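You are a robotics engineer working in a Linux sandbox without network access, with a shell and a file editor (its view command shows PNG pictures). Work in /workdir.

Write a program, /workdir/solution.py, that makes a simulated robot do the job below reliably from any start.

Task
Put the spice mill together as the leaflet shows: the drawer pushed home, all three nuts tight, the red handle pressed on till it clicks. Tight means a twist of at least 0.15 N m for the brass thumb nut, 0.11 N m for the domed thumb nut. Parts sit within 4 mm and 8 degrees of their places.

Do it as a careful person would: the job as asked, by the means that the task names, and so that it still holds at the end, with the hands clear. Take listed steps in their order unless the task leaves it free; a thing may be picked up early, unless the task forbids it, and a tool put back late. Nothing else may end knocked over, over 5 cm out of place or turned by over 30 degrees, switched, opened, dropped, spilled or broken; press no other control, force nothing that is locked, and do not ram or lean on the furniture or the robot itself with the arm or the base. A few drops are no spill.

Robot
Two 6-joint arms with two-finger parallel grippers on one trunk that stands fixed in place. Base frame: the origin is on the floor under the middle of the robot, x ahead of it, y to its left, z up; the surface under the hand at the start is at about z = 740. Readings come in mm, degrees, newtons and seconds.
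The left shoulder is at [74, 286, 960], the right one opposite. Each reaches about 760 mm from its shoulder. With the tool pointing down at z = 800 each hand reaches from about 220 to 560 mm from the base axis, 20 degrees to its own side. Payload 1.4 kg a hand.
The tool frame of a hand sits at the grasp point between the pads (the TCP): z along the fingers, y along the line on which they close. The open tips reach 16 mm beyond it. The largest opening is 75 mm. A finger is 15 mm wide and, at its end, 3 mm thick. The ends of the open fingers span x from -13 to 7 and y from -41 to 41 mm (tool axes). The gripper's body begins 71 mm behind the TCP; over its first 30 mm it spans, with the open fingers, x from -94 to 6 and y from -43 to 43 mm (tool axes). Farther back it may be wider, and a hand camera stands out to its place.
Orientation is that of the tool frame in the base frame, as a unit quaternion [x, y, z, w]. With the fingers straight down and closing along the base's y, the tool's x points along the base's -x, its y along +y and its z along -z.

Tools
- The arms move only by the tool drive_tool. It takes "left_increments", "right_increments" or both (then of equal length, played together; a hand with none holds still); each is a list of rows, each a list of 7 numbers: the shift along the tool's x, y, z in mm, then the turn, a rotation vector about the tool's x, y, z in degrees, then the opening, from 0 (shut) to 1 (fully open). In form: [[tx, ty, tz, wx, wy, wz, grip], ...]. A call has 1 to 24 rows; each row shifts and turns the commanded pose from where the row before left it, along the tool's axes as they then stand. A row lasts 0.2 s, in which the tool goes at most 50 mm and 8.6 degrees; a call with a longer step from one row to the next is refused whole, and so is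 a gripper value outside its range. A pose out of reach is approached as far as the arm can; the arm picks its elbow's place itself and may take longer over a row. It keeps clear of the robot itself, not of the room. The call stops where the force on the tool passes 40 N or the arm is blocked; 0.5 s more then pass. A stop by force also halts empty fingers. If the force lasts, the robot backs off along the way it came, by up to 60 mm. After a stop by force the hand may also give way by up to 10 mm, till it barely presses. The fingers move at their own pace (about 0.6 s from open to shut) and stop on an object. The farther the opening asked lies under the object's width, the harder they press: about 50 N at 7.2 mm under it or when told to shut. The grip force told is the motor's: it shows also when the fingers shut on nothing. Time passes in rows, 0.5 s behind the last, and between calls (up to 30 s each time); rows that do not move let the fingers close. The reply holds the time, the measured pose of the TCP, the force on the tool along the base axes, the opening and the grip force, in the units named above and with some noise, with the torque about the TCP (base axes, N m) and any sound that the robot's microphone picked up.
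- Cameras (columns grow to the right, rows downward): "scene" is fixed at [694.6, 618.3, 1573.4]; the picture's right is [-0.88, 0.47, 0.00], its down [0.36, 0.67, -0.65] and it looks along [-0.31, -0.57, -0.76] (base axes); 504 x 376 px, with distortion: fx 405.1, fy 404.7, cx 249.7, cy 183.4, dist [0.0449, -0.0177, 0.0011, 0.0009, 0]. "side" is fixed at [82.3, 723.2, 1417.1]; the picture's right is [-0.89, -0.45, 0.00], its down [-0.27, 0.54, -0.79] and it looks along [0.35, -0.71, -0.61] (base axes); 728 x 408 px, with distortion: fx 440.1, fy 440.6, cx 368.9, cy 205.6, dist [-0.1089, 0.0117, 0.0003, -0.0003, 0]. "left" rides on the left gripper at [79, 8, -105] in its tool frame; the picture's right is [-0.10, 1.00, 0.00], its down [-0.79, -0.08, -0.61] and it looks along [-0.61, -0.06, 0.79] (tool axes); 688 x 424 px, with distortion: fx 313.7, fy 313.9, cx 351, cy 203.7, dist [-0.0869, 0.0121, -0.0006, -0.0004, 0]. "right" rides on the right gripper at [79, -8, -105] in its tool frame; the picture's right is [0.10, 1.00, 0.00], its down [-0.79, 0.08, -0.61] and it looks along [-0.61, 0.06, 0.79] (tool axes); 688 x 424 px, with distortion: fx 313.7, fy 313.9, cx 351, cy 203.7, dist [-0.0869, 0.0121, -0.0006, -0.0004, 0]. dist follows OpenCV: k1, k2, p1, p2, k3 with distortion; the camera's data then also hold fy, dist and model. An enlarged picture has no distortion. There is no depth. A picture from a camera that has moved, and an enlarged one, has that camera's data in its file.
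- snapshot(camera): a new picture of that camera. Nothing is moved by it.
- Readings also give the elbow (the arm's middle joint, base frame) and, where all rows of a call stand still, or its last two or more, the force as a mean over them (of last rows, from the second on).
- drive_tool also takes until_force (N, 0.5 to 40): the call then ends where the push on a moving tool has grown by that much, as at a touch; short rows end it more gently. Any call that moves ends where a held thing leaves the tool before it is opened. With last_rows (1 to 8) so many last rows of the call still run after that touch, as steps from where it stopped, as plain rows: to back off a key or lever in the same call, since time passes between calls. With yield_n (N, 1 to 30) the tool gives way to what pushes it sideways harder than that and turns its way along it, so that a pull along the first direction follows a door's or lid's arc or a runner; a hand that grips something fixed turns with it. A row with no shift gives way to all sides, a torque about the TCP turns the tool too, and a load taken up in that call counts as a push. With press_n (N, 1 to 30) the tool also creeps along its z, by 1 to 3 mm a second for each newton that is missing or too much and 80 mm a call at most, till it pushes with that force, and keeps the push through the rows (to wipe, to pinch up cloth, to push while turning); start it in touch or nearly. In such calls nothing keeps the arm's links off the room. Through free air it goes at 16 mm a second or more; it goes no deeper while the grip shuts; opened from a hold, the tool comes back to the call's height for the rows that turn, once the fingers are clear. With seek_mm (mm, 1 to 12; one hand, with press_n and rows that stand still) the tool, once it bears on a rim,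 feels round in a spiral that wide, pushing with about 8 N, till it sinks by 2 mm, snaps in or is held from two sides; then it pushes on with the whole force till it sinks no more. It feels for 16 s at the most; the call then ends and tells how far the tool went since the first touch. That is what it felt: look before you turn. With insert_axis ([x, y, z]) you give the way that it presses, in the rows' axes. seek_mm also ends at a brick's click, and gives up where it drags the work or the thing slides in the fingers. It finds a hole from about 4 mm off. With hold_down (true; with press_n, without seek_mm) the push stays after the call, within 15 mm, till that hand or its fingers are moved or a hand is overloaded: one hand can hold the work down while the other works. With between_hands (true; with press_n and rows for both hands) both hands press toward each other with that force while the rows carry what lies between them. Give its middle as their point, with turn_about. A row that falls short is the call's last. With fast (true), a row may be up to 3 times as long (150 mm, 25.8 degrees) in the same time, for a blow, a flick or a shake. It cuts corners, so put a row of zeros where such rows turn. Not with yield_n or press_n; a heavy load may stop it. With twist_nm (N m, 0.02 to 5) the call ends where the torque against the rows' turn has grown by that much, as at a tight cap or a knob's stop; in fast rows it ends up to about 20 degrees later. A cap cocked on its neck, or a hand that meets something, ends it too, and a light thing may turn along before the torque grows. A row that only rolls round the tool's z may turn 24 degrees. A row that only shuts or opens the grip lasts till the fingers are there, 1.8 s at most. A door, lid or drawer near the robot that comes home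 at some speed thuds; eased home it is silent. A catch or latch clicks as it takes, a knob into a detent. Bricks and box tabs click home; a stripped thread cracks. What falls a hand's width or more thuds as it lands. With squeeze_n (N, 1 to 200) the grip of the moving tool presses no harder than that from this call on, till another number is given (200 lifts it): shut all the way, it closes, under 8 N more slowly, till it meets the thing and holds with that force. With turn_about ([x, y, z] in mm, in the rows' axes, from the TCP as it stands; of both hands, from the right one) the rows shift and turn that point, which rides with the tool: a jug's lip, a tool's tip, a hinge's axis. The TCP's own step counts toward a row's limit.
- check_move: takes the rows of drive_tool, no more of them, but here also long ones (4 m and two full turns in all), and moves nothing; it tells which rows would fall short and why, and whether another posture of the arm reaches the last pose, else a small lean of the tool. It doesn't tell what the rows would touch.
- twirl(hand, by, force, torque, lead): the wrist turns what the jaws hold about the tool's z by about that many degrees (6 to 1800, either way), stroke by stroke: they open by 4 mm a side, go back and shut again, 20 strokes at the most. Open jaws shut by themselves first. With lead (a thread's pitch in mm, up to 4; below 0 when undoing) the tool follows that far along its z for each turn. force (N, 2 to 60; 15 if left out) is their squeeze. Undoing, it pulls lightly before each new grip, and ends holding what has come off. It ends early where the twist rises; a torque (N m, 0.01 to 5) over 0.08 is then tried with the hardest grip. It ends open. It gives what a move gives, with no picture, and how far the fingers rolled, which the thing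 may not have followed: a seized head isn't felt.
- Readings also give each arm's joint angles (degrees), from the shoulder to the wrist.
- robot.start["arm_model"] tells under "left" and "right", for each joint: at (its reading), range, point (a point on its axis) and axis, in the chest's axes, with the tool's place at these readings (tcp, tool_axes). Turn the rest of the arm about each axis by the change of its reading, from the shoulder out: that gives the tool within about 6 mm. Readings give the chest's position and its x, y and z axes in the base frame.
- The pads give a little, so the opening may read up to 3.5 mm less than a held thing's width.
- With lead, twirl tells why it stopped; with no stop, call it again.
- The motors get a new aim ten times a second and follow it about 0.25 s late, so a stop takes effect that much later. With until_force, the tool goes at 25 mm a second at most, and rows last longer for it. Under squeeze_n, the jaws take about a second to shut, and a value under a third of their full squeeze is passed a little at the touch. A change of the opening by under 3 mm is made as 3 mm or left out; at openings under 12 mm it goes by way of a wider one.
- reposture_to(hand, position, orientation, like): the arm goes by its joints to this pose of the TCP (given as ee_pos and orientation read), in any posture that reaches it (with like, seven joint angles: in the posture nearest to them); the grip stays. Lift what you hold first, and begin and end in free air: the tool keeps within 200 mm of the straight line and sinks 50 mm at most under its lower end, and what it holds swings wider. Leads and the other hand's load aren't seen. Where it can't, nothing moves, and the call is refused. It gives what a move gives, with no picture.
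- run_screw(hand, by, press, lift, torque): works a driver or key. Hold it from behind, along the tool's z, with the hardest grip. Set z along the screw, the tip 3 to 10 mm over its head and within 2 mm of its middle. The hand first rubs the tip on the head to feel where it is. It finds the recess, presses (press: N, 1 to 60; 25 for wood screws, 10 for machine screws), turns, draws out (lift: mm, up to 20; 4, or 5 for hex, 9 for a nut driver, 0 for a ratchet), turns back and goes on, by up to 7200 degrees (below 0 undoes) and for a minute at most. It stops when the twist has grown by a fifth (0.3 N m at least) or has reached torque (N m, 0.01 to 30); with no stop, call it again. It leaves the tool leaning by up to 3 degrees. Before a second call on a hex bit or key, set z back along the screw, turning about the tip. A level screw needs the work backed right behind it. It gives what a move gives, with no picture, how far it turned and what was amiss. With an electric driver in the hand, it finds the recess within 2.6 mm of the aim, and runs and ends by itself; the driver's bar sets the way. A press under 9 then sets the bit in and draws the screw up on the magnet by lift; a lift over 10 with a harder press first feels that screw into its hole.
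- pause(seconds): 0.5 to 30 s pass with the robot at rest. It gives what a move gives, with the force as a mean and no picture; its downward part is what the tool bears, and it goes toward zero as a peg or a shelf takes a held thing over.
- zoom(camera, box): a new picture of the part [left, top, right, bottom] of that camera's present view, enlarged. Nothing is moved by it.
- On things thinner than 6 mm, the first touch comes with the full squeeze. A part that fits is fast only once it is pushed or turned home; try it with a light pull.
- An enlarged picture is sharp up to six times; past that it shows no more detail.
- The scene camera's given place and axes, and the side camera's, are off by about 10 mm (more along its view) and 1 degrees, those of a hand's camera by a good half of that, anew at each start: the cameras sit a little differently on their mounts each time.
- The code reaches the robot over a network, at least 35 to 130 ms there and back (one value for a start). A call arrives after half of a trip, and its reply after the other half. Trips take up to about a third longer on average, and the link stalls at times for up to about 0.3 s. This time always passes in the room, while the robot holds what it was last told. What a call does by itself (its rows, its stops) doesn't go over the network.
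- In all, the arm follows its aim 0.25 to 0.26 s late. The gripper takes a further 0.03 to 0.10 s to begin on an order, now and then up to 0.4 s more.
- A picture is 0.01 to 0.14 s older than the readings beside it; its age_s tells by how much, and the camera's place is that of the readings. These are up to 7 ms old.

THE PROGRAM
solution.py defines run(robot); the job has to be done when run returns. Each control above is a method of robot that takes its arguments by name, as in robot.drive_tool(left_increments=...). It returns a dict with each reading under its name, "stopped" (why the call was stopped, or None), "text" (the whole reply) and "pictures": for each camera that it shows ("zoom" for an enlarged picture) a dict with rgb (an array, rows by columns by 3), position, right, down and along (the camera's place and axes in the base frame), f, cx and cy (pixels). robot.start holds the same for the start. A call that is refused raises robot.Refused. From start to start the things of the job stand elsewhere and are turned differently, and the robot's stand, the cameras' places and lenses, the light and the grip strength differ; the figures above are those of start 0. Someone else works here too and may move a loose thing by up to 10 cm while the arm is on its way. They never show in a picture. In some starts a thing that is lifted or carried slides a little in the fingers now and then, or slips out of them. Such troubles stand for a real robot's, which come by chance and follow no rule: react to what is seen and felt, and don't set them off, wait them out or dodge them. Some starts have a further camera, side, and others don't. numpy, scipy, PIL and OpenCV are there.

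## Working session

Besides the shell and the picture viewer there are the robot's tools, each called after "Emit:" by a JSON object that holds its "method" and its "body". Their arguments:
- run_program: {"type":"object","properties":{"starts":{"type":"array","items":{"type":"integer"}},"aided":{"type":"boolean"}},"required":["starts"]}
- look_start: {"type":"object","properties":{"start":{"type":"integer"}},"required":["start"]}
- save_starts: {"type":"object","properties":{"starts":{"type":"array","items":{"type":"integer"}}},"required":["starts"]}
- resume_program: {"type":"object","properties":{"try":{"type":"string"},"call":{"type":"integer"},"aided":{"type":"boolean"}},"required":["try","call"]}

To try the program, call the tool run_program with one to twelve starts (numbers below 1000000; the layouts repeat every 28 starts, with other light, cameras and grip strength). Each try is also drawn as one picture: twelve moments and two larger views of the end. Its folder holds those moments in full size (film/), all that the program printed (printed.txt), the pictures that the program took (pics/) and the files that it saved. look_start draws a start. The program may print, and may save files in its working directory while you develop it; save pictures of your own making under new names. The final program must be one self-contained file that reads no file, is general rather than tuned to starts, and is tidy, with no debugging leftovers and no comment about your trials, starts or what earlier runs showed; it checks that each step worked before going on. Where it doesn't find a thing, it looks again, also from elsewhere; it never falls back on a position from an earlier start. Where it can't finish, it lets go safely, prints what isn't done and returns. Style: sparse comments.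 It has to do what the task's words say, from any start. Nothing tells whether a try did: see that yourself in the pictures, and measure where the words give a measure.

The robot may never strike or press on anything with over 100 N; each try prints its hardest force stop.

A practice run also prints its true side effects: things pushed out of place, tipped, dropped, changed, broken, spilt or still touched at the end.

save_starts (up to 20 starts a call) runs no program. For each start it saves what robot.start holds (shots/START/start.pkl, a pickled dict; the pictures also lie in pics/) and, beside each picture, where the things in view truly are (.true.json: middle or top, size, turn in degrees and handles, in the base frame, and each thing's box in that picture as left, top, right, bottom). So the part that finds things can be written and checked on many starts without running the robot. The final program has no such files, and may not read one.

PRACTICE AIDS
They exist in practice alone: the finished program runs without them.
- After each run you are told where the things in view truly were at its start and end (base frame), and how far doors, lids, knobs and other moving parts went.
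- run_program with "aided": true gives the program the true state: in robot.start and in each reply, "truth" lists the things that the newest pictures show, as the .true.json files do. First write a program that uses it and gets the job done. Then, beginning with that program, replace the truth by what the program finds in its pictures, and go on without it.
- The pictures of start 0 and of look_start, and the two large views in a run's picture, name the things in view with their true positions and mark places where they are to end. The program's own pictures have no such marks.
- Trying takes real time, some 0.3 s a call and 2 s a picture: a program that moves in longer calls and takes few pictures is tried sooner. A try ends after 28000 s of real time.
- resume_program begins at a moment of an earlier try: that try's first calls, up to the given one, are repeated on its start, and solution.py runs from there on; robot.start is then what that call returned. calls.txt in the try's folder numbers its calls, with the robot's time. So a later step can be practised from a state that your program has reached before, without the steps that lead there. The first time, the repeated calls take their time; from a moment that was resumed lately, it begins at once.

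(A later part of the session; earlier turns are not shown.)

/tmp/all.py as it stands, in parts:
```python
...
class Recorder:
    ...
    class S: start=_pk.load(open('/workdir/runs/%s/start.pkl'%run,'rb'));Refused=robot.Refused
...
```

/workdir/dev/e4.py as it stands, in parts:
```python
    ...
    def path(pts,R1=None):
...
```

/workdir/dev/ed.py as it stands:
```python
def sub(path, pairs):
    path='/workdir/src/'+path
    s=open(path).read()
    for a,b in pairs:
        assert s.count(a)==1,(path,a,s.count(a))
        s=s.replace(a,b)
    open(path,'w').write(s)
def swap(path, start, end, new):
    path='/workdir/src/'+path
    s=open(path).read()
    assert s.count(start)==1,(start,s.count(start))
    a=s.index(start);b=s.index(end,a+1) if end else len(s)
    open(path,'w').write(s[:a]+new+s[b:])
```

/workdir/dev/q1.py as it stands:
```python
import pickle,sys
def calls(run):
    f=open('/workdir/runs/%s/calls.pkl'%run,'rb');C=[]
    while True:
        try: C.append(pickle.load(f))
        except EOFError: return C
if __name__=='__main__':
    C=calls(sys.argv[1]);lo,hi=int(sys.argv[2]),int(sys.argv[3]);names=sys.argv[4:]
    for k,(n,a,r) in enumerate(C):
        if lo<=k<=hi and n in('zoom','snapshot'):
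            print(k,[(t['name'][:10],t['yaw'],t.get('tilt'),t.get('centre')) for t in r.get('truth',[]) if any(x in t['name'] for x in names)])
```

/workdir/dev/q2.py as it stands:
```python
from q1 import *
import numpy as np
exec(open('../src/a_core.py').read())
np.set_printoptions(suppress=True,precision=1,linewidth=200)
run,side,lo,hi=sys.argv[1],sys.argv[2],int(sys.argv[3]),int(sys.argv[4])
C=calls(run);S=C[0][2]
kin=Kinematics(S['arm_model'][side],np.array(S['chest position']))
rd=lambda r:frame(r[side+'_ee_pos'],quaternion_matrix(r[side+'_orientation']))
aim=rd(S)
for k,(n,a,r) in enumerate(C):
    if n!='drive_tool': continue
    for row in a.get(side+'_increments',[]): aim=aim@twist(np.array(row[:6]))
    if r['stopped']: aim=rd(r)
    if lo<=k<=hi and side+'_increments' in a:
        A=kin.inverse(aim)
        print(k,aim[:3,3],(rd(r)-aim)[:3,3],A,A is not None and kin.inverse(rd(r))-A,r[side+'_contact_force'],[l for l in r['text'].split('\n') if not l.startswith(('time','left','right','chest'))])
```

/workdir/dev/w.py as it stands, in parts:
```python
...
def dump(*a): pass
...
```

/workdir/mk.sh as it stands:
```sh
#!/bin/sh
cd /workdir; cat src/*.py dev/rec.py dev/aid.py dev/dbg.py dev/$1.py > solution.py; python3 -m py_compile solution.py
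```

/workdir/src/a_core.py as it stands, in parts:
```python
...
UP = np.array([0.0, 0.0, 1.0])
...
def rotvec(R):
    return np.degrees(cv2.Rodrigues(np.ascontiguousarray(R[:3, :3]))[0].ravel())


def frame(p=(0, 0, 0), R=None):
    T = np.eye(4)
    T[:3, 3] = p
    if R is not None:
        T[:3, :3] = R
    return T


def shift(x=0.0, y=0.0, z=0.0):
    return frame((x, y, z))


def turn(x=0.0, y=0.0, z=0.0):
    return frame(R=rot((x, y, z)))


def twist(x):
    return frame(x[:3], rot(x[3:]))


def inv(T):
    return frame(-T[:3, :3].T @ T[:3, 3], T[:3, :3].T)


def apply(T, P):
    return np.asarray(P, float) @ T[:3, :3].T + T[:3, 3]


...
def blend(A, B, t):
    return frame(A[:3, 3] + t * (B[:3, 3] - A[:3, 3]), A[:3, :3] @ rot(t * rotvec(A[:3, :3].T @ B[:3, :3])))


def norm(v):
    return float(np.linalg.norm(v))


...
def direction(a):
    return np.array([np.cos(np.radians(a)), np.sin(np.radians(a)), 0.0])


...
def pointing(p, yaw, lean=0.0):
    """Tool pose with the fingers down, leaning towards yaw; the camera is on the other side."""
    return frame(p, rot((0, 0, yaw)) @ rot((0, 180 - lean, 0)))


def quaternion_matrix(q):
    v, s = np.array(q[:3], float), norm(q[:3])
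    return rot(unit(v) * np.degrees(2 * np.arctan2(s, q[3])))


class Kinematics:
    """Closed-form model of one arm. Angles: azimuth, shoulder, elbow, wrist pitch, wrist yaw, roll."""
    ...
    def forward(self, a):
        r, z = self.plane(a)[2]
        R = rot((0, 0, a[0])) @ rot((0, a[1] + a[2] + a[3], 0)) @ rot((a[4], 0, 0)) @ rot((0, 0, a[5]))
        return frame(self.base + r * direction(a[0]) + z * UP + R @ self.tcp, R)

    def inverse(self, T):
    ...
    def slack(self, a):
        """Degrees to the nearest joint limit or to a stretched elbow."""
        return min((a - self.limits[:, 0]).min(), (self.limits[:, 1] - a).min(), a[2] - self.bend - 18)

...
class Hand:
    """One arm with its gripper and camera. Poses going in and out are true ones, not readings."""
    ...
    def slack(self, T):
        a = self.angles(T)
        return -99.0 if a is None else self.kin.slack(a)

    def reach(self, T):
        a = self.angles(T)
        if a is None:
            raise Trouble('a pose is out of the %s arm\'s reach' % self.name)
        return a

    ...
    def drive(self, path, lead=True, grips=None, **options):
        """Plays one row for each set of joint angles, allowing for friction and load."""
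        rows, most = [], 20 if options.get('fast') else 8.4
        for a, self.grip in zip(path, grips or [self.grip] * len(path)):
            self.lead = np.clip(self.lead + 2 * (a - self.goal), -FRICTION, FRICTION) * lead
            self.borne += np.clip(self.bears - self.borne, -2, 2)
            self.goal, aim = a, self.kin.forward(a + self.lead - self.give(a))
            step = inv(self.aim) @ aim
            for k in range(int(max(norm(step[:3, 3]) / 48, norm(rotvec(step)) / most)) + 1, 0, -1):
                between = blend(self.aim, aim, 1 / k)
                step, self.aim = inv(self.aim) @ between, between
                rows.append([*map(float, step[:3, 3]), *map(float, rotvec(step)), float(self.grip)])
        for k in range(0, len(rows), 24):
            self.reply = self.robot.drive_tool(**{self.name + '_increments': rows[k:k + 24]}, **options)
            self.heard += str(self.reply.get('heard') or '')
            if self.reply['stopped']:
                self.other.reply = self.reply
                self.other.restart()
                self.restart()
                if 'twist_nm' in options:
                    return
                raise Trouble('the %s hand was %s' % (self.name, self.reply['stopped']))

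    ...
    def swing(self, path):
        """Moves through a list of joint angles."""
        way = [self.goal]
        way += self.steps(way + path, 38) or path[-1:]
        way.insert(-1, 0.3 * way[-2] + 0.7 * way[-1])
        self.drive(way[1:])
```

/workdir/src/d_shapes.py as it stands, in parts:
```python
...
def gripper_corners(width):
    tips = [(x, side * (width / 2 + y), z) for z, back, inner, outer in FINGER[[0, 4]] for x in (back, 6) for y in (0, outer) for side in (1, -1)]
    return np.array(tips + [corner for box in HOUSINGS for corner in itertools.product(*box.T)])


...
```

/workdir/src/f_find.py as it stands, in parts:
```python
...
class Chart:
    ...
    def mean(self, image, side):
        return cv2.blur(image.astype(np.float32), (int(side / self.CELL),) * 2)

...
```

```bash
cd /workdir; grep -h "pick body\|pick crank" runs/031_start*/out.txt runs/028_start*/out.txt | cut -c1-90 | sort -k3,4 | awk '{print $4,$5,$6,$7,$8,$9,$10,$11,$12,$13}' | column -c 200; grep -h ">>" runs/031_start*/out.txt runs/028*/out.txt | sed 's/^[^>]*>> //; s/[0-9.]\+/N/g' | cut -c1-150 | sort | uniq -c | sort -rn | head -12; sed -n '/553 1055s/,/600 /p' runs/031_start38/out.txt | cut -c1-150 | head -12; cd dev; python3 q1.py 031_start38 553 575 crank; python3 q2.py 031_start38 right 555 563 | cut -c1-150;  python3 q1.py 031_start41 592 612 wheel
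```

```text
     13 drive_tool stopped in row N (right hand): the torque grew by the amount asked; the commanded pose is now the measured one
     12 drive_tool stopped in row N (left hand): the torque grew by the amount asked; the commanded pose is now the measured one
      9 drive_tool left hand out of reach, approached as far as the arm can: row N (row N: the arm would meet the robot's body; short by N mm and N degrees)
      5 drive_tool right hand out of reach, approached as far as the arm can: row N (row N: the arm can't take that pose from this posture; short by N mm and 
      4 drive_tool stopped in row N (right hand): the held thing left the tool; the commanded pose is now the measured one
      3 drive_tool heard: snap
      2 drive_tool heard: thud, thud
      1 drive_tool right hand out of reach, approached as far as the arm can: row N (row N: the arm would meet the robot's body; short by N mm and N degrees)
      1 drive_tool heard: thud, thud, thud
      1 drive_tool heard: thud
[553 1055s] mill [0.67] [-0.08 -0.71  0.35] [ 0.12  0.19 -0.14]
[553 1055s] on mill wheel 0.69 [  0.45  -0.16 138.52] [-0.81  0.31 -0.16]
[553 1055s] === state 13 cpu 102
[553 1055s] ===== step 14 put the crank on
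[553 1055s] route crank right 0 0.9 1.05 True [ 364.59 -163.65  887.35] 1.0
[555 1061s] examine crank [0.62] [ 479.54 -463.76  770.98] [-0.33  0.35 -0.07] 1.0
[560 1070s] missed 24.3 [-1.16 -0.63  3.07]
[563 1073s] TROUBLE Trouble('the fingers missed the crank') pick:1514 < fetch:1562 < stack:2041 < attempt:2103
[579 1104s] examine crank [0.22 0.21] [ 468.49 -459.84  763.51] [0.51 0.47 1.79] 1.0
[583 1110s] examine crank [0.08 0.12] [ 269.35 -263.95  751.19] [-1.45  6.86 -0.56] 1.0
[587 1117s] examine crank [0.15 0.19] [ 469.66 -462.85  761.18] [-7.   -3.44 -0.54] 1.0
[633 1191s] examine crank [0.14 0.14] [ 475.16 -464.58  761.23] [ 2.61 -5.37 -0.34] 1.0
553 [('iron crank', -87.0, 0, [492.0, -453.0, 771.0]), ('red crank ', 173.0, 90, [553.0, -623.0, 763.0])]
555 [('iron crank', -87.0, 0, [492.0, -453.0, 771.0]), ('red crank ', 173.0, 90, [553.0, -623.0, 763.0])]
569 [('iron crank', -115.0, 131, [476.0, -448.0, 760.0]), ('red crank ', 173.0, 90, [552.0, -622.0, 763.0])]
571 [('iron crank', -115.0, 131, [476.0, -448.0, 760.0]), ('red crank ', 173.0, 90, [552.0, -622.0, 763.0])]
573 [('iron crank', -115.0, 131, [476.0, -448.0, 760.0]), ('red crank ', 173.0, 90, [552.0, -622.0, 763.0])]
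575 [('iron crank', -115.0, 131, [476.0, -448.0, 760.0]), ('red crank ', 173.0, 90, [552.0, -622.0, 763.0])]
556 [ 489.2 -414.   791.4] [ 8.6  0.7 -0.9] [-10.2  47.8  80.4  49.2  -1.7 -71.5] [ 0.3  1.  -1.6 -0.1 -0.1 -1.1] [0.3, 0.2, 1.9] []
557 [ 489.2 -414.   777.3] [ 6.8  0.4 -2. ] [-10.2  49.2  81.2  46.9  -1.7 -71.5] [ 0.1  1.2 -1.7  0.3 -0.3 -1.1] [-1.8, 0.9, 2.5] []
558 [ 491.  -413.5  780.4] [ 7.3  0.7 -4.7] [-10.   48.9  81.   47.1  -1.6 -71.6] [ 0.2  1.5 -1.6 -0.2 -0.3 -0.9] [-1.3, 0.1, 1.2] []
559 [ 486.6 -413.8  783.2] [ 7.2  0.8 -6.7] [-10.1  48.   82.   47.2  -1.4 -71.1] [ 0.1  1.4 -1.  -1.  -0.5 -1.1] [0.8, 0.7, -0.1] []
560 [ 485.  -414.1  785.6] [ 7.2  1.4 -8.2] [-10.1  47.7  82.   47.8  -1.2 -70.8] [ 0.1  1.7 -1.3 -0.8 -0.7 -1.2] [0.1, -0.1, 0.1] []
561 [ 492.2 -412.7  777.4] [ 5.7  0.6 -1.5] [-10.   49.5  80.7  47.   -1.9 -72. ] [ 0.2  0.9 -1.2 -0.  -0.1 -0.6] [-2.0, -0.5, 3.4] []
562 [ 492.2 -412.7  777.4] [ 9.  -0.4 -1.6] [-10.   49.5  80.7  47.   -1.9 -72. ] [ 0.1  0.8 -1.2 -0.9 -0.2 -0.8] [0.0, 0.5, 0.0] []
563 [ 493.2 -412.9  816.6] [ 5.9 -0.3 -9.4] [-10.   45.7  77.8  53.2  -1.9 -72. ] [ 0.   1.9 -1.1 -0.8 -0.2 -0.9] [2.2, -0.2, -0.6] []
592 [('brass sett', -59.0, 0, [367.0, -565.0, 754.0])]
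594 [('brass sett', -59.0, 0, [367.0, -565.0, 754.0])]
607 [('brass sett', -60.0, 0, [435.0, -553.0, 754.0])]
609 [('brass sett', -60.0, 0, [435.0, -553.0, 754.0])]
611 [('brass sett', -60.0, 0, [435.0, -553.0, 754.0])]bash: column: command not found
```

```bash
cd /workdir; grep -n "out of reach, app" runs/031_start*/out.txt runs/028*/out.txt | sed 's/out of reach, approached as far as the arm can//; s/runs.//' | cut -c1-200; cd dev; python3 - <<'E'
from q1 import *
for run in ('031_start38','031_start32'):
  C=calls(run)
  for k,(n,a,r) in enumerate(C):
    if 'out of reach' in r.get('text',''): print(run,k,[l for l in r['text'].split('\n') if 'reach' in l],r['stopped'],[x for x in r if not x.startswith(('left','right'))]);break
E
```

```text
031_start32/out.txt:159:[287 564s] >> drive_tool left hand : row 2 (row 2: the arm would meet the robot's body; short by 9.0 mm and 0.0 degrees)
031_start32/out.txt:160:[288 564s] >> drive_tool left hand : row 1 (row 1: the arm would meet the robot's body; short by 4.0 mm and 0.0 degrees)
031_start32/out.txt:161:[290 568s] >> drive_tool left hand : row 1 (row 1: the arm would meet the robot's body; short by 10.0 mm and 1.0 degrees)
031_start34/out.txt:86:[189 360s] >> drive_tool right hand : row 6 (row 6: the arm would meet the robot's body; short by 4.0 mm and 0.0 degrees)
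031_start34/out.txt:173:[376 696s] >> drive_tool right hand : row 2 (row 2: the arm can't take that pose from this posture; short by 26.0 mm and 2.0 degrees)
031_start34/out.txt:177:[380 699s] >> drive_tool right hand : row 3 (row 3: the arm can't take that pose from this posture; short by 12.0 mm and 0.0 degrees)
031_start34/out.txt:178:[381 700s] >> drive_tool right hand : row 1 (row 1: the arm can't take that pose from this posture; short by 10.0 mm and 0.0 degrees)
031_start34/out.txt:179:[385 712s] >> drive_tool right hand : row 1 (row 1: the arm can't take that pose from this posture; short by 35.0 mm and 3.0 degrees)
031_start34/out.txt:182:[389 716s] >> drive_tool right hand : row 2 (row 2: the arm can't take that pose from this posture; short by 12.0 mm and 1.0 degrees)
031_start36/out.txt:159:[265 519s] >> drive_tool left hand : row 2 (row 2: the arm would meet the robot's body; short by 9.0 mm and 0.0 degrees)
031_start36/out.txt:160:[266 520s] >> drive_tool left hand : row 1 (row 1: the arm would meet the robot's body; short by 4.0 mm and 0.0 degrees)
031_start36/out.txt:161:[268 524s] >> drive_tool left hand : row 1 (row 1: the arm would meet the robot's body; short by 8.0 mm and 1.0 degrees)
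031_start36/out.txt:166:[289 557s] >> drive_tool left hand : row 2 (row 2: the arm would meet the robot's body; short by 5.0 mm and 0.0 degrees)
031_start36/out.txt:171:[310 591s] >> drive_tool left hand : row 2 (row 2: the arm would meet the robot's body; short by 3.0 mm and 0.0 degrees)
031_start36/out.txt:176:[331 625s] >> drive_tool left hand : row 2 (row 2: the arm would meet the robot's body; short by 3.0 mm and 0.0 degrees)
031_start32 287 ["left hand out of reach, approached as far as the arm can: row 2 (row 2: the arm would meet the robot's body; short by 9.0 mm and 0.0 degrees)"] None ['stopped', 'text', 'time', 'chest position', 'chest axes', 'truth', 'pictures']
```

```bash
cd /workdir/dev; python3 q2.py 031_start38 right 0 560 | awk 'NR%14==0' | cut -c1-135; grep -n ">>" ../runs/031_start38/out.txt | cut -c1-170
```

```text
50 [ 381.  -384.9  810.8] [-0.2 -1.   0.8] [-20.3  28.8 108.6  40.8  -1.3  39.5] [-0.2 -0.4  0.3 -0.3 -0.1 -0. ] [1.5, 0.1, -0.5] []
70 [ 337.4 -412.4  772.3] [-0.3 -0.2  0.4] [-21.9  29.6 118.1  29.7  -1.4  -6.7] [-0.1 -0.1  0.   0.1 -0.  -0.1] [0.2, -0.3, -0.3] []
86 [ 382.1 -395.8  772.1] [-0.7 -0.5 -0. ] [-16.9  35.8 107.3  34.4  -1.1  -1.5] [-0.2 -0.1  0.1 -0.  -0.1 -0.1] [0.7, -0.3, -0.2] []
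103 [ 393.3 -235.9  799.3] [-7.  -2.  -3.1] [  2.4  25.9 117.   35.2  -2.1  86.6] [-0.2 -0.1  1.   0.   0.3 -0.3] [-0.4, -1.0, -1.6] []
121 [ 396.5 -256.8  769.2] [-0.2  0.6  2.4] [ 14.1  30.7 117.4  30.   -1.2 -81.9] [ 0.  -0.9  0.8 -0.7 -0.2  0.2] [-1.0, -0.5, 0.7] []
137 [360.7 -97.8 824.6] [-1.4 -1.  -0.6] [ 34.4  20.  118.2  22.9   9.3  33.4] [ 0.2 -0.3  0.6 -0.4  0.3 -0. ] [0.2, -0.2, 0.9] []
181 [ 370.8 -144.5  943.6] [-5.7 -3.  -4. ] [ 24.6  -8.  126.9  21.1  -4.9  -2.7] [ 0.2 -0.3  0.5  1.   0.4 -0.1] [-0.1, -0.1, -0.9] []
223 [372.   74.9 776.2] [-1.5 -1.8  3.2] [48.5 55.4 69.1 45.5  6.4 49.4] [ 0.1 -1.1  1.2 -0.3  0.3  0.1] [0.0, -0.4, -0.3] []
240 [315.1 -88.5 838.9] [-2.  -1.   5.4] [ 37.7  17.4 117.2  31.4  -5.3  -5.4] [ 0.2 -1.2  0.1  0.8  0.3  0.2] [0.3, 0.2, 1.0] []
257 [ 420.1 -201.6  861.1] [-2.1 -1.4  2.7] [ 15.8  15.1 116.4  24.1   5.3  15.9] [ 0.1 -0.7  0.1  0.6  0.4 -0.1] [0.3, 0.1, -0.3] []
275 [ 339.2 -409.9  769.4] [-2.7 -2.7  5.5] [-21.3  30.6 117.4  30.   -1.1  -6. ] [-0.4 -1.3  0.5  0.6  0.4 -0.4] [-0.2, -0.6, -0.5] []
293 [313.6 -88.  849.2] [-3.9 -1.8  4.8] [ 39.4  25.5 103.3  48.4  -2.1  -4.3] [ 0.2 -1.3  0.8  0.5  0.   0.2] [0.1, 0.5, 1.3] []
309 [313.7 -87.6 846.8] [-4.9 -2.3  1.3] [  45.7   13.4  121.2   42.1   -2.4 -114.1] [ 0.6 -0.6  0.4  0.9  0.4  0.5] [0.2, 0.5, -0.4] [
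324 [313.9 -87.4 845.7] [-3.9 -3.7  1.4] [  46.2   15.3  118.9   43.1   -2.3 -103.7] [ 0.2 -1.1  1.   0.2  0.3 -0.2] [-1.1, -1.4, 0.6] 
339 [313.3 -91.3 844.9] [-3.6 -0.7  1.2] [ 36.5  25.7 104.3  47.6  -2.5  13. ] [ 0.5 -0.4  0.4  0.4  0.3 -0.2] [-0.3, 1.6, 0.6] []
354 [313.9 -89.7 846.9] [-1.1 -1.9 -0.1] [  45.4   13.1  121.5   42.1   -2.4 -114.4] [0.3 0.  0.  0.4 0.7 0.3] [-0.5, 0.6, -1.0] []
368 [313.3 -91.6 845. ] [-4.9 -0.5 -0.1] [ 36.4  25.6 104.4  47.6  -2.5  12.9] [ 0.6  0.   0.1  0.8  0.2 -0.3] [-1.3, 0.9, 1.7] []
383 [313.1 -88.  845.5] [-1.2 -3.   0.2] [  46.2   15.2  119.1   43.    -2.3 -103.6] [-0.1 -0.6  0.7  0.1  0.2 -1.2] [-0.5, 0.1, -0.4] 
400 [ 381.2 -394.3  770.2] [ 5.4 -1.3  1.7] [-16.7  36.4 107.   34.8  -1.1  -1.3] [-0.   0.2 -1.   0.2 -0.2 -0.5] [-0.1, 0.5, 0.3] []
416 [ 423.4 -203.4  876.3] [ 1.2  0.3 -1.4] [13.8 33.6 84.4 59.8 -2.3  0.5] [ 0.   0.8 -0.9  0.5 -0.  -0.4] [-2.8, -0.1, -0.8] []
432 [ 422.9 -200.8  849.5] [ 1.  -2.9 -2. ] [  8.1  22.7 108.5  46.3  -2.2 112.6] [-0.3  0.7 -0.7  0.4  0.6 -1. ] [0.8, -0.3, 0.3] []
447 [ 420.8 -201.2  845.9] [ 1.  -0.3 -4. ] [ 19.   32.5  93.2  51.7  -1.6 -40.9] [-0.1  0.3  0.4 -0.9 -0.1 -0.6] [1.0, 0.0, 0.4] []
462 [ 423.9 -202.   849.6] [ 1.4 -1.1 -5.1] [  7.9  22.9 108.2  46.4  -2.2 112.4] [-0.1  1.  -0.3 -0.6  0.4 -1.7] [-0.8, -1.2, 4.0] []
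477 [ 422.4 -201.9  846.4] [ 1.1 -0.8 -7. ] [ 18.8  32.7  92.8  51.9  -1.6 -41. ] [-0.2  0.6  0.8 -1.4 -0.3 -1.2] [0.7, -0.8, 0.5] []
492 [ 423.8 -203.7  845.2] [ 0.8  0.2 -6.4] [ 17.6  34.4  90.4  53.1  -1.6 -31.6] [ 0.1  0.3  1.  -1.5 -0.2 -2.3] [-1.2, -1.1, 0.1] []
508 [ 639.7 -453.2  772.5] [ 7.5  5.2 -4.6] [-18.1  66.4  53.7  27.4 -18.7 -27.6] [ 0.4  2.2 -3.2  0.8 -1.  -0.6] [-1.7, 1.0, -0.1] []
525 [ 369.7 -148.2  889.7] [-0.2 -1.6 -6.3] [ 24.   -2.2 133.6  11.   -5.4  -4.1] [-0.6  0.4  1.5 -2.3 -1.1 -1.3] [-0.7, 0.3, 0.1] []
543 [ 377.3 -143.6  944.3] [-0.7 -2.3 -8.9] [25.2 14.9 95.  56.3 -2.8 -2.7] [-0.2 -0.1  2.2 -2.1 -0.2 -1.3] [-0.3, 0.6, -0.4] []
560 [ 485.  -414.1  785.6] [ 7.2  1.4 -8.2] [-10.1  47.7  82.   47.8  -1.2 -70.8] [ 0.1  1.7 -1.3 -0.8 -0.7 -1.2] [0.1, -0.1, 0.1] []
211:[389 740s] >> drive_tool stopped in row 12 (right hand): the torque grew by the amount asked; the commanded pose is now the measured one
```

```bash
cd /workdir/dev; cat > /tmp/x.py <<'E'
import sys;sys.path.insert(0,'/workdir/dev')
from q1 import *
import numpy as np
exec(open('../src/a_core.py').read())
np.set_printoptions(suppress=True,precision=2,linewidth=200)
from scipy.spatial.transform import Rotation as Ro
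H={'plain':lambda r:twist(r),'round1':lambda r:twist(r.round(1)),'round2':lambda r:twist(r.round(2)),'round3':lambda r:twist(r.round(3)),
 'rotfirst':lambda r:turn(*r[3:])@shift(*r[:3])}
for run in sys.argv[1:]:
  C=calls(run);S=C[0][2];side='right'
  rd=lambda r:frame(r[side+'_ee_pos'],quaternion_matrix(r[side+'_orientation']))
  for name,f in H.items():
    aim=rd(S);E=[]
    for k,(n,a,r) in enumerate(C):
        if n!='drive_tool': continue
        for row in a.get(side+'_increments',[]): aim=aim@f(np.array(row[:6]))
        if r['stopped']: aim=rd(r)
        if side+'_increments' in a: E.append((norm((rd(r)-aim)[:3,3]),norm(rotvec(inv(aim)@rd(r)))))
    E=np.array(E);print(run,name,np.array([np.median(e,axis=0) for e in np.array_split(E,8)]).T.ravel())
E
python3 /tmp/x.py 031_start38 031_start35; for r in 28 31 33 37 40 41; do python3 /tmp/x.py 031_start$r | grep plain; done
```

```text
031_start38 plain [ 2.69  4.46  5.4   3.15  4.42  8.49  9.39 10.87  0.42  0.48  0.58  0.79  0.93  1.23  1.17  1.17]
031_start38 round1 [ 3.78  5.13  6.56  6.67  2.05  9.69 20.7  35.83  0.97  1.09  1.61  3.87  2.05  5.43  4.22  6.66]
031_start38 round2 [ 2.79  4.52  5.41  3.21  4.38  7.34  8.56 10.45  0.4   0.4   0.3   0.42  0.61  0.72  0.7   0.7 ]
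031_start38 round3 [ 2.7   4.45  5.42  3.15  4.42  8.43  9.3  10.82  0.42  0.48  0.57  0.79  0.9   1.18  1.13  1.16]
031_start38 rotfirst [ 74.19 109.44 213.21 224.5   56.76 122.87 222.32 350.75   0.42   0.48   0.58   0.79   0.93   1.23   1.17   1.17]
031_start35 plain [3.07 3.41 3.05 2.63 2.47 4.23 7.22 7.13 0.38 0.5  0.55 0.47 0.6  0.64 1.39 1.56]
031_start35 round1 [3.01 3.39 5.64 2.24 3.15 4.39 7.86 9.34 0.7  1.52 2.27 0.97 1.1  2.42 1.29 1.68]
031_start35 round2 [2.87 3.41 2.97 2.5  2.46 4.43 7.23 7.13 0.37 0.42 0.48 0.51 0.61 0.65 1.44 1.52]
031_start35 round3 [3.05 3.41 3.03 2.64 2.47 4.23 7.22 7.14 0.37 0.49 0.54 0.47 0.6  0.63 1.38 1.56]
031_start35 rotfirst [ 28.67  43.15  76.75  51.74  68.3  129.19  62.31 167.85   0.38   0.5    0.55   0.47   0.6    0.64   1.39   1.56]
031_start28 plain [2.2  1.73 2.05 2.61 2.49 3.6  1.77 1.96 0.4  0.24 0.43 0.32 0.37 0.59 0.38 0.22]
031_start31 plain [1.68 3.71 3.58 2.75 2.89 2.51 5.37 6.31 0.31 0.5  0.58 0.73 0.62 0.43 1.38 1.46]
031_start33 plain [2.02 3.08 3.18 3.87 4.29 5.34 5.37 5.18 0.41 0.46 0.39 0.48 0.64 1.01 0.77 0.79]
031_start37 plain [ 5.01  6.15  8.33 10.28  2.7   4.8   5.29  5.04  0.49  0.39  0.72  0.86  0.54  1.15  1.63  1.49]
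031_start40 plain [3.2  4.62 6.23 1.59 3.14 4.41 5.79 6.47 0.47 0.72 0.91 1.03 0.71 1.17 1.67 1.46]
031_start41 plain [2.48 2.66 1.99 2.54 2.11 3.17 4.8  5.93 0.45 0.52 0.53 0.59 0.54 0.56 0.52 0.6 ]
```

```bash
cd /workdir/dev; python3 - <<'E'
s=open('/tmp/x.py').read()
a=s.index('H={');b=s.index('for run in')
s=s[:a]+"""H={'t%s r%s'%(t,w):(lambda r,t=t,w=w:twist(np.r_[r[:3].round(t),r[3:].round(w) if w>0 else np.degrees(np.radians(r[3:]).round(-w))])) for t in (1,2) for w in (2,-4)}
"""+s[b:]
open('/tmp/y.py','w').write(s)
E
python3 /tmp/y.py 031_start38 031_start37 031_start40; cat rec.py | head -40
```

```text
031_start38 t1 r2 [2.32 2.65 1.49 1.85 1.9  3.13 3.8  3.92 0.4  0.4  0.3  0.42 0.61 0.72 0.7  0.7 ]
031_start38 t1 r-4 [2.45 2.68 1.99 2.12 1.89 3.05 5.18 4.95 0.4  0.4  0.49 0.66 0.92 1.24 1.17 1.09]
031_start38 t2 r2 [ 2.79  4.52  5.41  3.21  4.38  7.34  8.56 10.45  0.4   0.4   0.3   0.42  0.61  0.72  0.7   0.7 ]
031_start38 t2 r-4 [ 2.74  4.3   5.47  3.13  4.37  8.4   9.47 10.91  0.4   0.4   0.49  0.66  0.92  1.24  1.17  1.09]
031_start37 t1 r2 [3.34 2.88 2.85 2.68 2.74 3.64 5.25 5.46 0.53 0.39 0.48 0.49 0.55 1.13 1.73 1.76]
031_start37 t1 r-4 [3.57 3.11 3.37 3.35 2.83 3.68 5.28 5.63 0.5  0.37 0.82 0.87 0.54 1.14 1.64 1.49]
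031_start37 t2 r2 [5.06 5.72 7.7  9.33 2.67 4.9  5.23 5.23 0.53 0.39 0.48 0.49 0.55 1.13 1.73 1.76]
031_start37 t2 r-4 [ 5.15  6.07  8.29 10.59  2.79  4.74  5.31  4.99  0.5   0.37  0.82  0.87  0.54  1.14  1.64  1.49]
031_start40 t1 r2 [2.38 2.63 1.63 2.33 2.36 4.12 5.67 6.08 0.47 0.48 0.38 0.75 0.68 1.14 1.41 1.34]
031_start40 t1 r-4 [2.33 3.22 2.23 2.26 2.52 4.09 5.65 6.16 0.5  0.79 1.07 1.16 0.72 1.18 1.73 1.57]
031_start40 t2 r2 [3.37 4.81 5.41 1.84 3.18 4.53 5.78 6.55 0.47 0.48 0.38 0.75 0.68 1.14 1.41 1.34]
031_start40 t2 r-4 [3.13 4.74 6.06 1.72 3.25 4.51 5.91 6.56 0.5  0.79 1.07 1.16 0.72 1.18 1.73 1.57]
# development only: records the robot's replies for offline replay
import pickle as _pk, time as _time, builtins as _bi
class Recorder:
    def __init__(s, robot):
        s._r=robot; s.Refused=robot.Refused; s.start=robot.start; s.calls=0; s.truth=robot.start.get('truth'); s.now=0
        s._f=open('calls.pkl','wb'); s._put('start',{},robot.start)
    def _put(s,name,k,r):
        r=dict(r)
        r['pictures']={c:{a:b for a,b in p.items() if a!='rgb'} for c,p in r.get('pictures',{}).items()}
        _pk.dump((name,k,r),s._f); s._f.flush()
    def __getattr__(s,name):
        def f(**k):
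            try: r=getattr(s._r,name)(**k)
            except s.Refused as e:
                s._put(name,k,{'refused':str(e)}); raise
            s.calls+=1; s._put(name,k,r); s.truth=r.get('truth',s.truth); s.now=r.get('time',s.now)
            odd=[l for l in r.get('text','').split('\n') if l and not l.startswith(('time:','left_','right_','chest','left joints','right joints'))]
            if odd and name not in('zoom','snapshot'): note('>>',name,' | '.join(odd)[:400])
            return r
        return f
_LOG=[None,None]
def note(*a):
    if _LOG[0] is None: _LOG[0]=open('out.txt','w')
    r=_LOG[1]
    _bi.print('[%d %.0fs]'%(r.calls,r.now) if r is not None else '',*[np.round(x,2) if isinstance(x,(np.ndarray,float,np.floating)) else x for x in a],file=_LOG[0],flush=True)
np.set_printoptions(suppress=True,linewidth=170,precision=2)
def truth(robot,name):
    return [t for t in robot.start['truth'] if name in t['name']]
```

```bash
cd /workdir/dev; sed -i 's/aim=aim@twist(np.array(row\[:6\]))/aim=aim@twist(np.r_[np.round(row[:3],1),np.round(row[3:6],2)])/' q2.py; cat > /tmp/x.py <<'E'
import sys;sys.path.insert(0,'/workdir/dev')
from q1 import *
import numpy as np
exec(open('../src/a_core.py').read())
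np.set_printoptions(suppress=True,precision=2,linewidth=200)
for run in sys.argv[1:]:
 C=calls(run);S=C[0][2]
 for side in ('right','left'):
    kin=Kinematics(S['arm_model'][side],np.array(S['chest position']))
    rd=lambda r:frame(r[side+'_ee_pos'],quaternion_matrix(r[side+'_orientation']))
    aim=rd(S);E=[[]]
    for k,(n,a,r) in enumerate(C):
        if n!='drive_tool': continue
        rows=a.get(side+'_increments',[])
        for row in rows: aim=aim@twist(np.r_[np.round(row[:3],1),np.round(row[3:6],2)])
        if r['stopped']: aim=rd(r);E.append([])
        if len(rows)==10 and np.dot(rows[2][:3],rows[3][:3])<0 and np.dot(rows[4][:3],rows[3][:3])<0 and r[side+'_finger_force']<10: E[-1].append(kin.inverse(rd(r))-kin.inverse(aim))
    for j,e in enumerate(E):
        if len(e)>2: print(run,side,j,len(e),np.mean(e,0),np.std(e,0))
E
python3 /tmp/x.py 031_start{38,37,40,31,35,41}
```

```text
031_start38 right 0 17 [ 0.03  0.05 -0.01  0.05  0.02 -0.04] [0.05 0.14 0.19 0.19 0.16 0.1 ]
031_start38 right 1 9 [ 0.23  0.41 -1.4   0.61 -0.04 -0.36] [0.09 0.42 0.67 0.48 0.19 0.15]
031_start38 left 0 3 [-0.05  0.24 -0.18  0.22 -0.08  0.05] [0.05 0.09 0.12 0.11 0.11 0.14]
031_start37 right 0 12 [ 0.09  0.1  -0.03  0.07  0.07 -0.07] [0.09 0.21 0.25 0.18 0.12 0.15]
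031_start37 right 1 10 [-0.05  0.24 -0.45  0.24 -0.2  -0.46] [0.17 0.38 0.7  0.45 0.14 0.27]
031_start37 left 0 9 [-0.02  0.03 -0.4   0.43 -0.13 -0.02] [0.06 0.28 0.36 0.31 0.12 0.12]
031_start40 right 0 8 [ 0.01  0.11  0.04 -0.03  0.   -0.  ] [0.1  0.06 0.14 0.18 0.09 0.15]
031_start40 right 1 3 [ 0.01  0.23 -0.15  0.24 -0.08 -0.62] [0.02 0.31 0.59 0.38 0.11 0.09]
031_start40 right 2 10 [-0.03  0.17 -0.27  0.31  0.03 -0.71] [0.15 0.32 0.76 0.47 0.11 0.25]
031_start40 right 5 11 [ 0.21  0.45  0.17  0.27  0.73 -0.46] [0.22 0.45 0.32 0.38 0.19 0.56]
031_start40 left 0 17 [-0.01  0.14 -0.21  0.25 -0.07  0.03] [0.07 0.13 0.25 0.22 0.13 0.13]
031_start31 right 0 6 [ 0.02  0.15 -0.02 -0.09  0.1   0.09] [0.1  0.17 0.3  0.29 0.22 0.05]
031_start31 right 1 7 [ 0.01  0.08 -0.04  0.15 -0.02 -0.16] [0.02 0.19 0.32 0.26 0.12 0.06]
031_start31 right 2 7 [ 0.38  0.82 -1.34  0.61  0.09 -0.16] [0.16 0.35 0.83 0.47 0.07 0.15]
031_start31 right 3 6 [ 0.01  0.09 -0.31  0.27 -0.05 -0.07] [0.05 0.11 0.13 0.13 0.11 0.12]
031_start31 right 6 8 [-0.15  0.43  0.14  0.08  0.9  -0.58] [0.27 0.27 0.42 0.46 0.24 0.56]
031_start31 left 1 8 [ 0.05  0.22 -0.16  0.1  -0.06 -0.03] [0.08 0.07 0.12 0.2  0.16 0.13]
031_start35 right 0 17 [-0.07  0.07 -0.03  0.06 -0.01  0.04] [0.06 0.17 0.37 0.26 0.11 0.1 ]
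031_start35 right 1 3 [-0.02  0.21 -0.18  0.17 -0.07 -0.33] [0.07 0.1  0.2  0.18 0.08 0.16]
031_start35 right 2 10 [-0.04  0.19 -0.5   0.26 -0.29 -0.39] [0.2  0.28 0.52 0.31 0.13 0.16]
031_start35 right 5 7 [0.27 0.85 0.15 0.56 1.06 0.1 ] [0.31 0.23 0.21 0.68 0.2  0.4 ]
031_start35 left 0 7 [-0.02  0.13 -0.27  0.34  0.1   0.12] [0.06 0.13 0.2  0.13 0.08 0.09]
031_start41 right 0 15 [0.02 0.01 0.01 0.01 0.01 0.07] [0.07 0.11 0.21 0.16 0.13 0.14]
031_start41 right 1 3 [ 0.03  0.43 -0.24 -0.11 -0.08 -0.28] [0.06 0.26 0.29 0.17 0.05 0.05]
031_start41 right 2 8 [-0.01  0.83 -1.57  1.05 -0.02 -0.45] [0.09 0.14 0.25 0.13 0.17 0.15]
031_start41 left 0 10 [-0.1   0.09 -0.09  0.14 -0.13 -0.03] [0.07 0.1  0.31 0.27 0.14 0.12]
```

```bash
cd /workdir; cat > /tmp/e.py <<'E'
import sys;sys.path.insert(0,'/workdir/dev')
from ed import *
sub('a_core.py',[('''                between = blend(self.aim, aim, 1 / k)
                step, self.aim = inv(self.aim) @ between, between
                rows.append([*map(float, step[:3, 3]), *map(float, rotvec(step)), float(self.grip)])
''','''                step = inv(self.aim) @ blend(self.aim, aim, 1 / k)
                rows.append([*step[:3, 3].round(1).tolist(), *rotvec(step).round(2).tolist(), float(self.grip)])
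                self.aim = self.aim @ twist(rows[-1][:6])
''')])
E
python3 /tmp/e.py; cat > dev/p1.py <<'E'
def run(robot):
    rng=np.random.default_rng(1);out=[]
    H=[Hand(robot,n) for n in('left','right')]
    for h in H: h.other=H[h is H[0]]
    for h in H: h.swing([h.reach(pointing((300,-h.kin.sign*480,990),-h.kin.sign*20))])
    while len(out)<700:
        h=H[len(out)%4>0];az=rng.uniform(-75,75);p=h.kin.base*(1,1,0)+direction(az)*rng.uniform(130,400)+UP*rng.choice([745,760,790,830,900])
        T=pointing(p,az+rng.uniform(-180,180) if rng.random()<.4 else az+rng.normal()*25,rng.choice([-20,-10,0,0,10,18,26,34,42,50,60,75,90,-50]))
        if h.slack(T)<2 or p[0]<170 or abs(T[2,1])>.32: continue
        a=h.reach(T);P=apply(T,gripper_corners(40))
        if P[:,0].min()>210: continue
        rows=[];A=h.aim
        for t in (.25,.5,.75,1):
            B=h.kin.forward(h.goal+(a-h.goal)*t);s=inv(A)@B;A=B;rows.append([*map(float,s[:3,3]),*map(float,rotvec(s)),.5])
        try: r=robot.check_move(**{h.name+'_increments':rows})
        except robot.Refused as e: r={'text':'refused '+str(e)}
        out.append((h.name,T,a,r['text']))
    _pk.dump(out,open('probe.pkl','wb'));print(out[0][3],list(r))
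E
./mk.sh p1
```

```text
(no output)
```

Emit:
{"method": "run_program", "body": {"starts": [0]}}

```text
start 0: the program ran to its end; ended at 61 s after 702 calls; force stops 0; side effects: none; picture: runs/032_start0/film.png
truly, at the start (base frame, mm): wooden mill body middle [534.0, -60.0, 790.0], turned -90.0 degrees; mill drawer middle [483.0, -446.0, 771.0], turned -4.0 degrees; ring burr middle [319.0, 209.0, 759.0], turned 174.0 degrees; burr spindle middle [589.0, 130.0, 814.0], turned -90.0 degrees; iron hopper middle [471.0, 352.0, 775.0], turned 81.0 degrees; washer middle [379.0, 215.0, 759.0], turned -90.0 degrees; washer middle [379.0, 275.0, 759.0], turned -90.0 degrees; white spacer middle [306.0, -415.0, 746.0], turned -67.0 degrees; brass setting wheel middle [459.0, -250.0, 754.0], turned 72.0 degrees; iron crank middle [514.0, -307.0, 771.0], turned -90.0 degrees; brass thumb nut middle [317.0, -149.0, 750.0], turned 134.0 degrees; brass thumb nut middle [459.0, 41.0, 750.0], turned 18.0 degrees; domed thumb nut middle [441.0, -570.0, 751.0], turned -61.0 degrees; red crank handle middle [494.0, -174.0, 753.0], turned -166.0 degrees; green parts board middle [489.0, -355.0, 749.0], turned -90.0 degrees; cream parts board middle [489.0, 235.0, 760.0], turned -90.0 degrees
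truly, at the end (base frame, mm): wooden mill body middle [534.0, -60.0, 790.0], turned -90.0 degrees; mill drawer middle [483.0, -446.0, 771.0], turned -4.0 degrees; ring burr middle [319.0, 209.0, 759.0], turned 174.0 degrees; burr spindle middle [589.0, 130.0, 814.0], turned -90.0 degrees; iron hopper middle [471.0, 352.0, 775.0], turned 81.0 degrees; washer middle [379.0, 215.0, 759.0], turned -90.0 degrees; washer middle [379.0, 275.0, 759.0], turned -90.0 degrees; white spacer middle [306.0, -415.0, 746.0], turned -67.0 degrees; brass setting wheel middle [459.0, -250.0, 754.0], turned 72.0 degrees; iron crank middle [514.0, -307.0, 771.0], turned -90.0 degrees; brass thumb nut middle [317.0, -149.0, 750.0], turned 134.0 degrees; brass thumb nut middle [459.0, 41.0, 750.0], turned 18.0 degrees; domed thumb nut middle [441.0, -570.0, 751.0], turned -61.0 degrees; red crank handle middle [494.0, -174.0, 753.0], turned -166.0 degrees; green parts board middle [489.0, -355.0, 749.0], turned -90.0 degrees; cream parts board middle [489.0, 235.0, 760.0], turned -90.0 degrees
every row is in reach ['stopped', 'text', 'right hand would fall short', 'pictures']
```

```bash
cd /workdir; cat mk.sh; wc -l src/*.py; ls runs | tail -20; nproc
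```

```text
#!/bin/sh
cd /workdir; cat src/*.py dev/rec.py dev/aid.py dev/dbg.py dev/$1.py > solution.py; python3 -m py_compile solution.py
   410 src/a_core.py
   113 src/b_calib.py
   173 src/c_fit.py
   157 src/d_shapes.py
   228 src/e_bench.py
   253 src/f_find.py
   194 src/f_sight.py
   157 src/g_handle.py
   488 src/h_job.py
  2173 total
028_start5
028_start6
028_start7
028_start8
028_start9
029_start1
030_start1
031_start28
031_start31
031_start32
031_start33
031_start34
031_start35
031_start36
031_start37
031_start38
031_start39
031_start40
031_start41
032_start0
2
```

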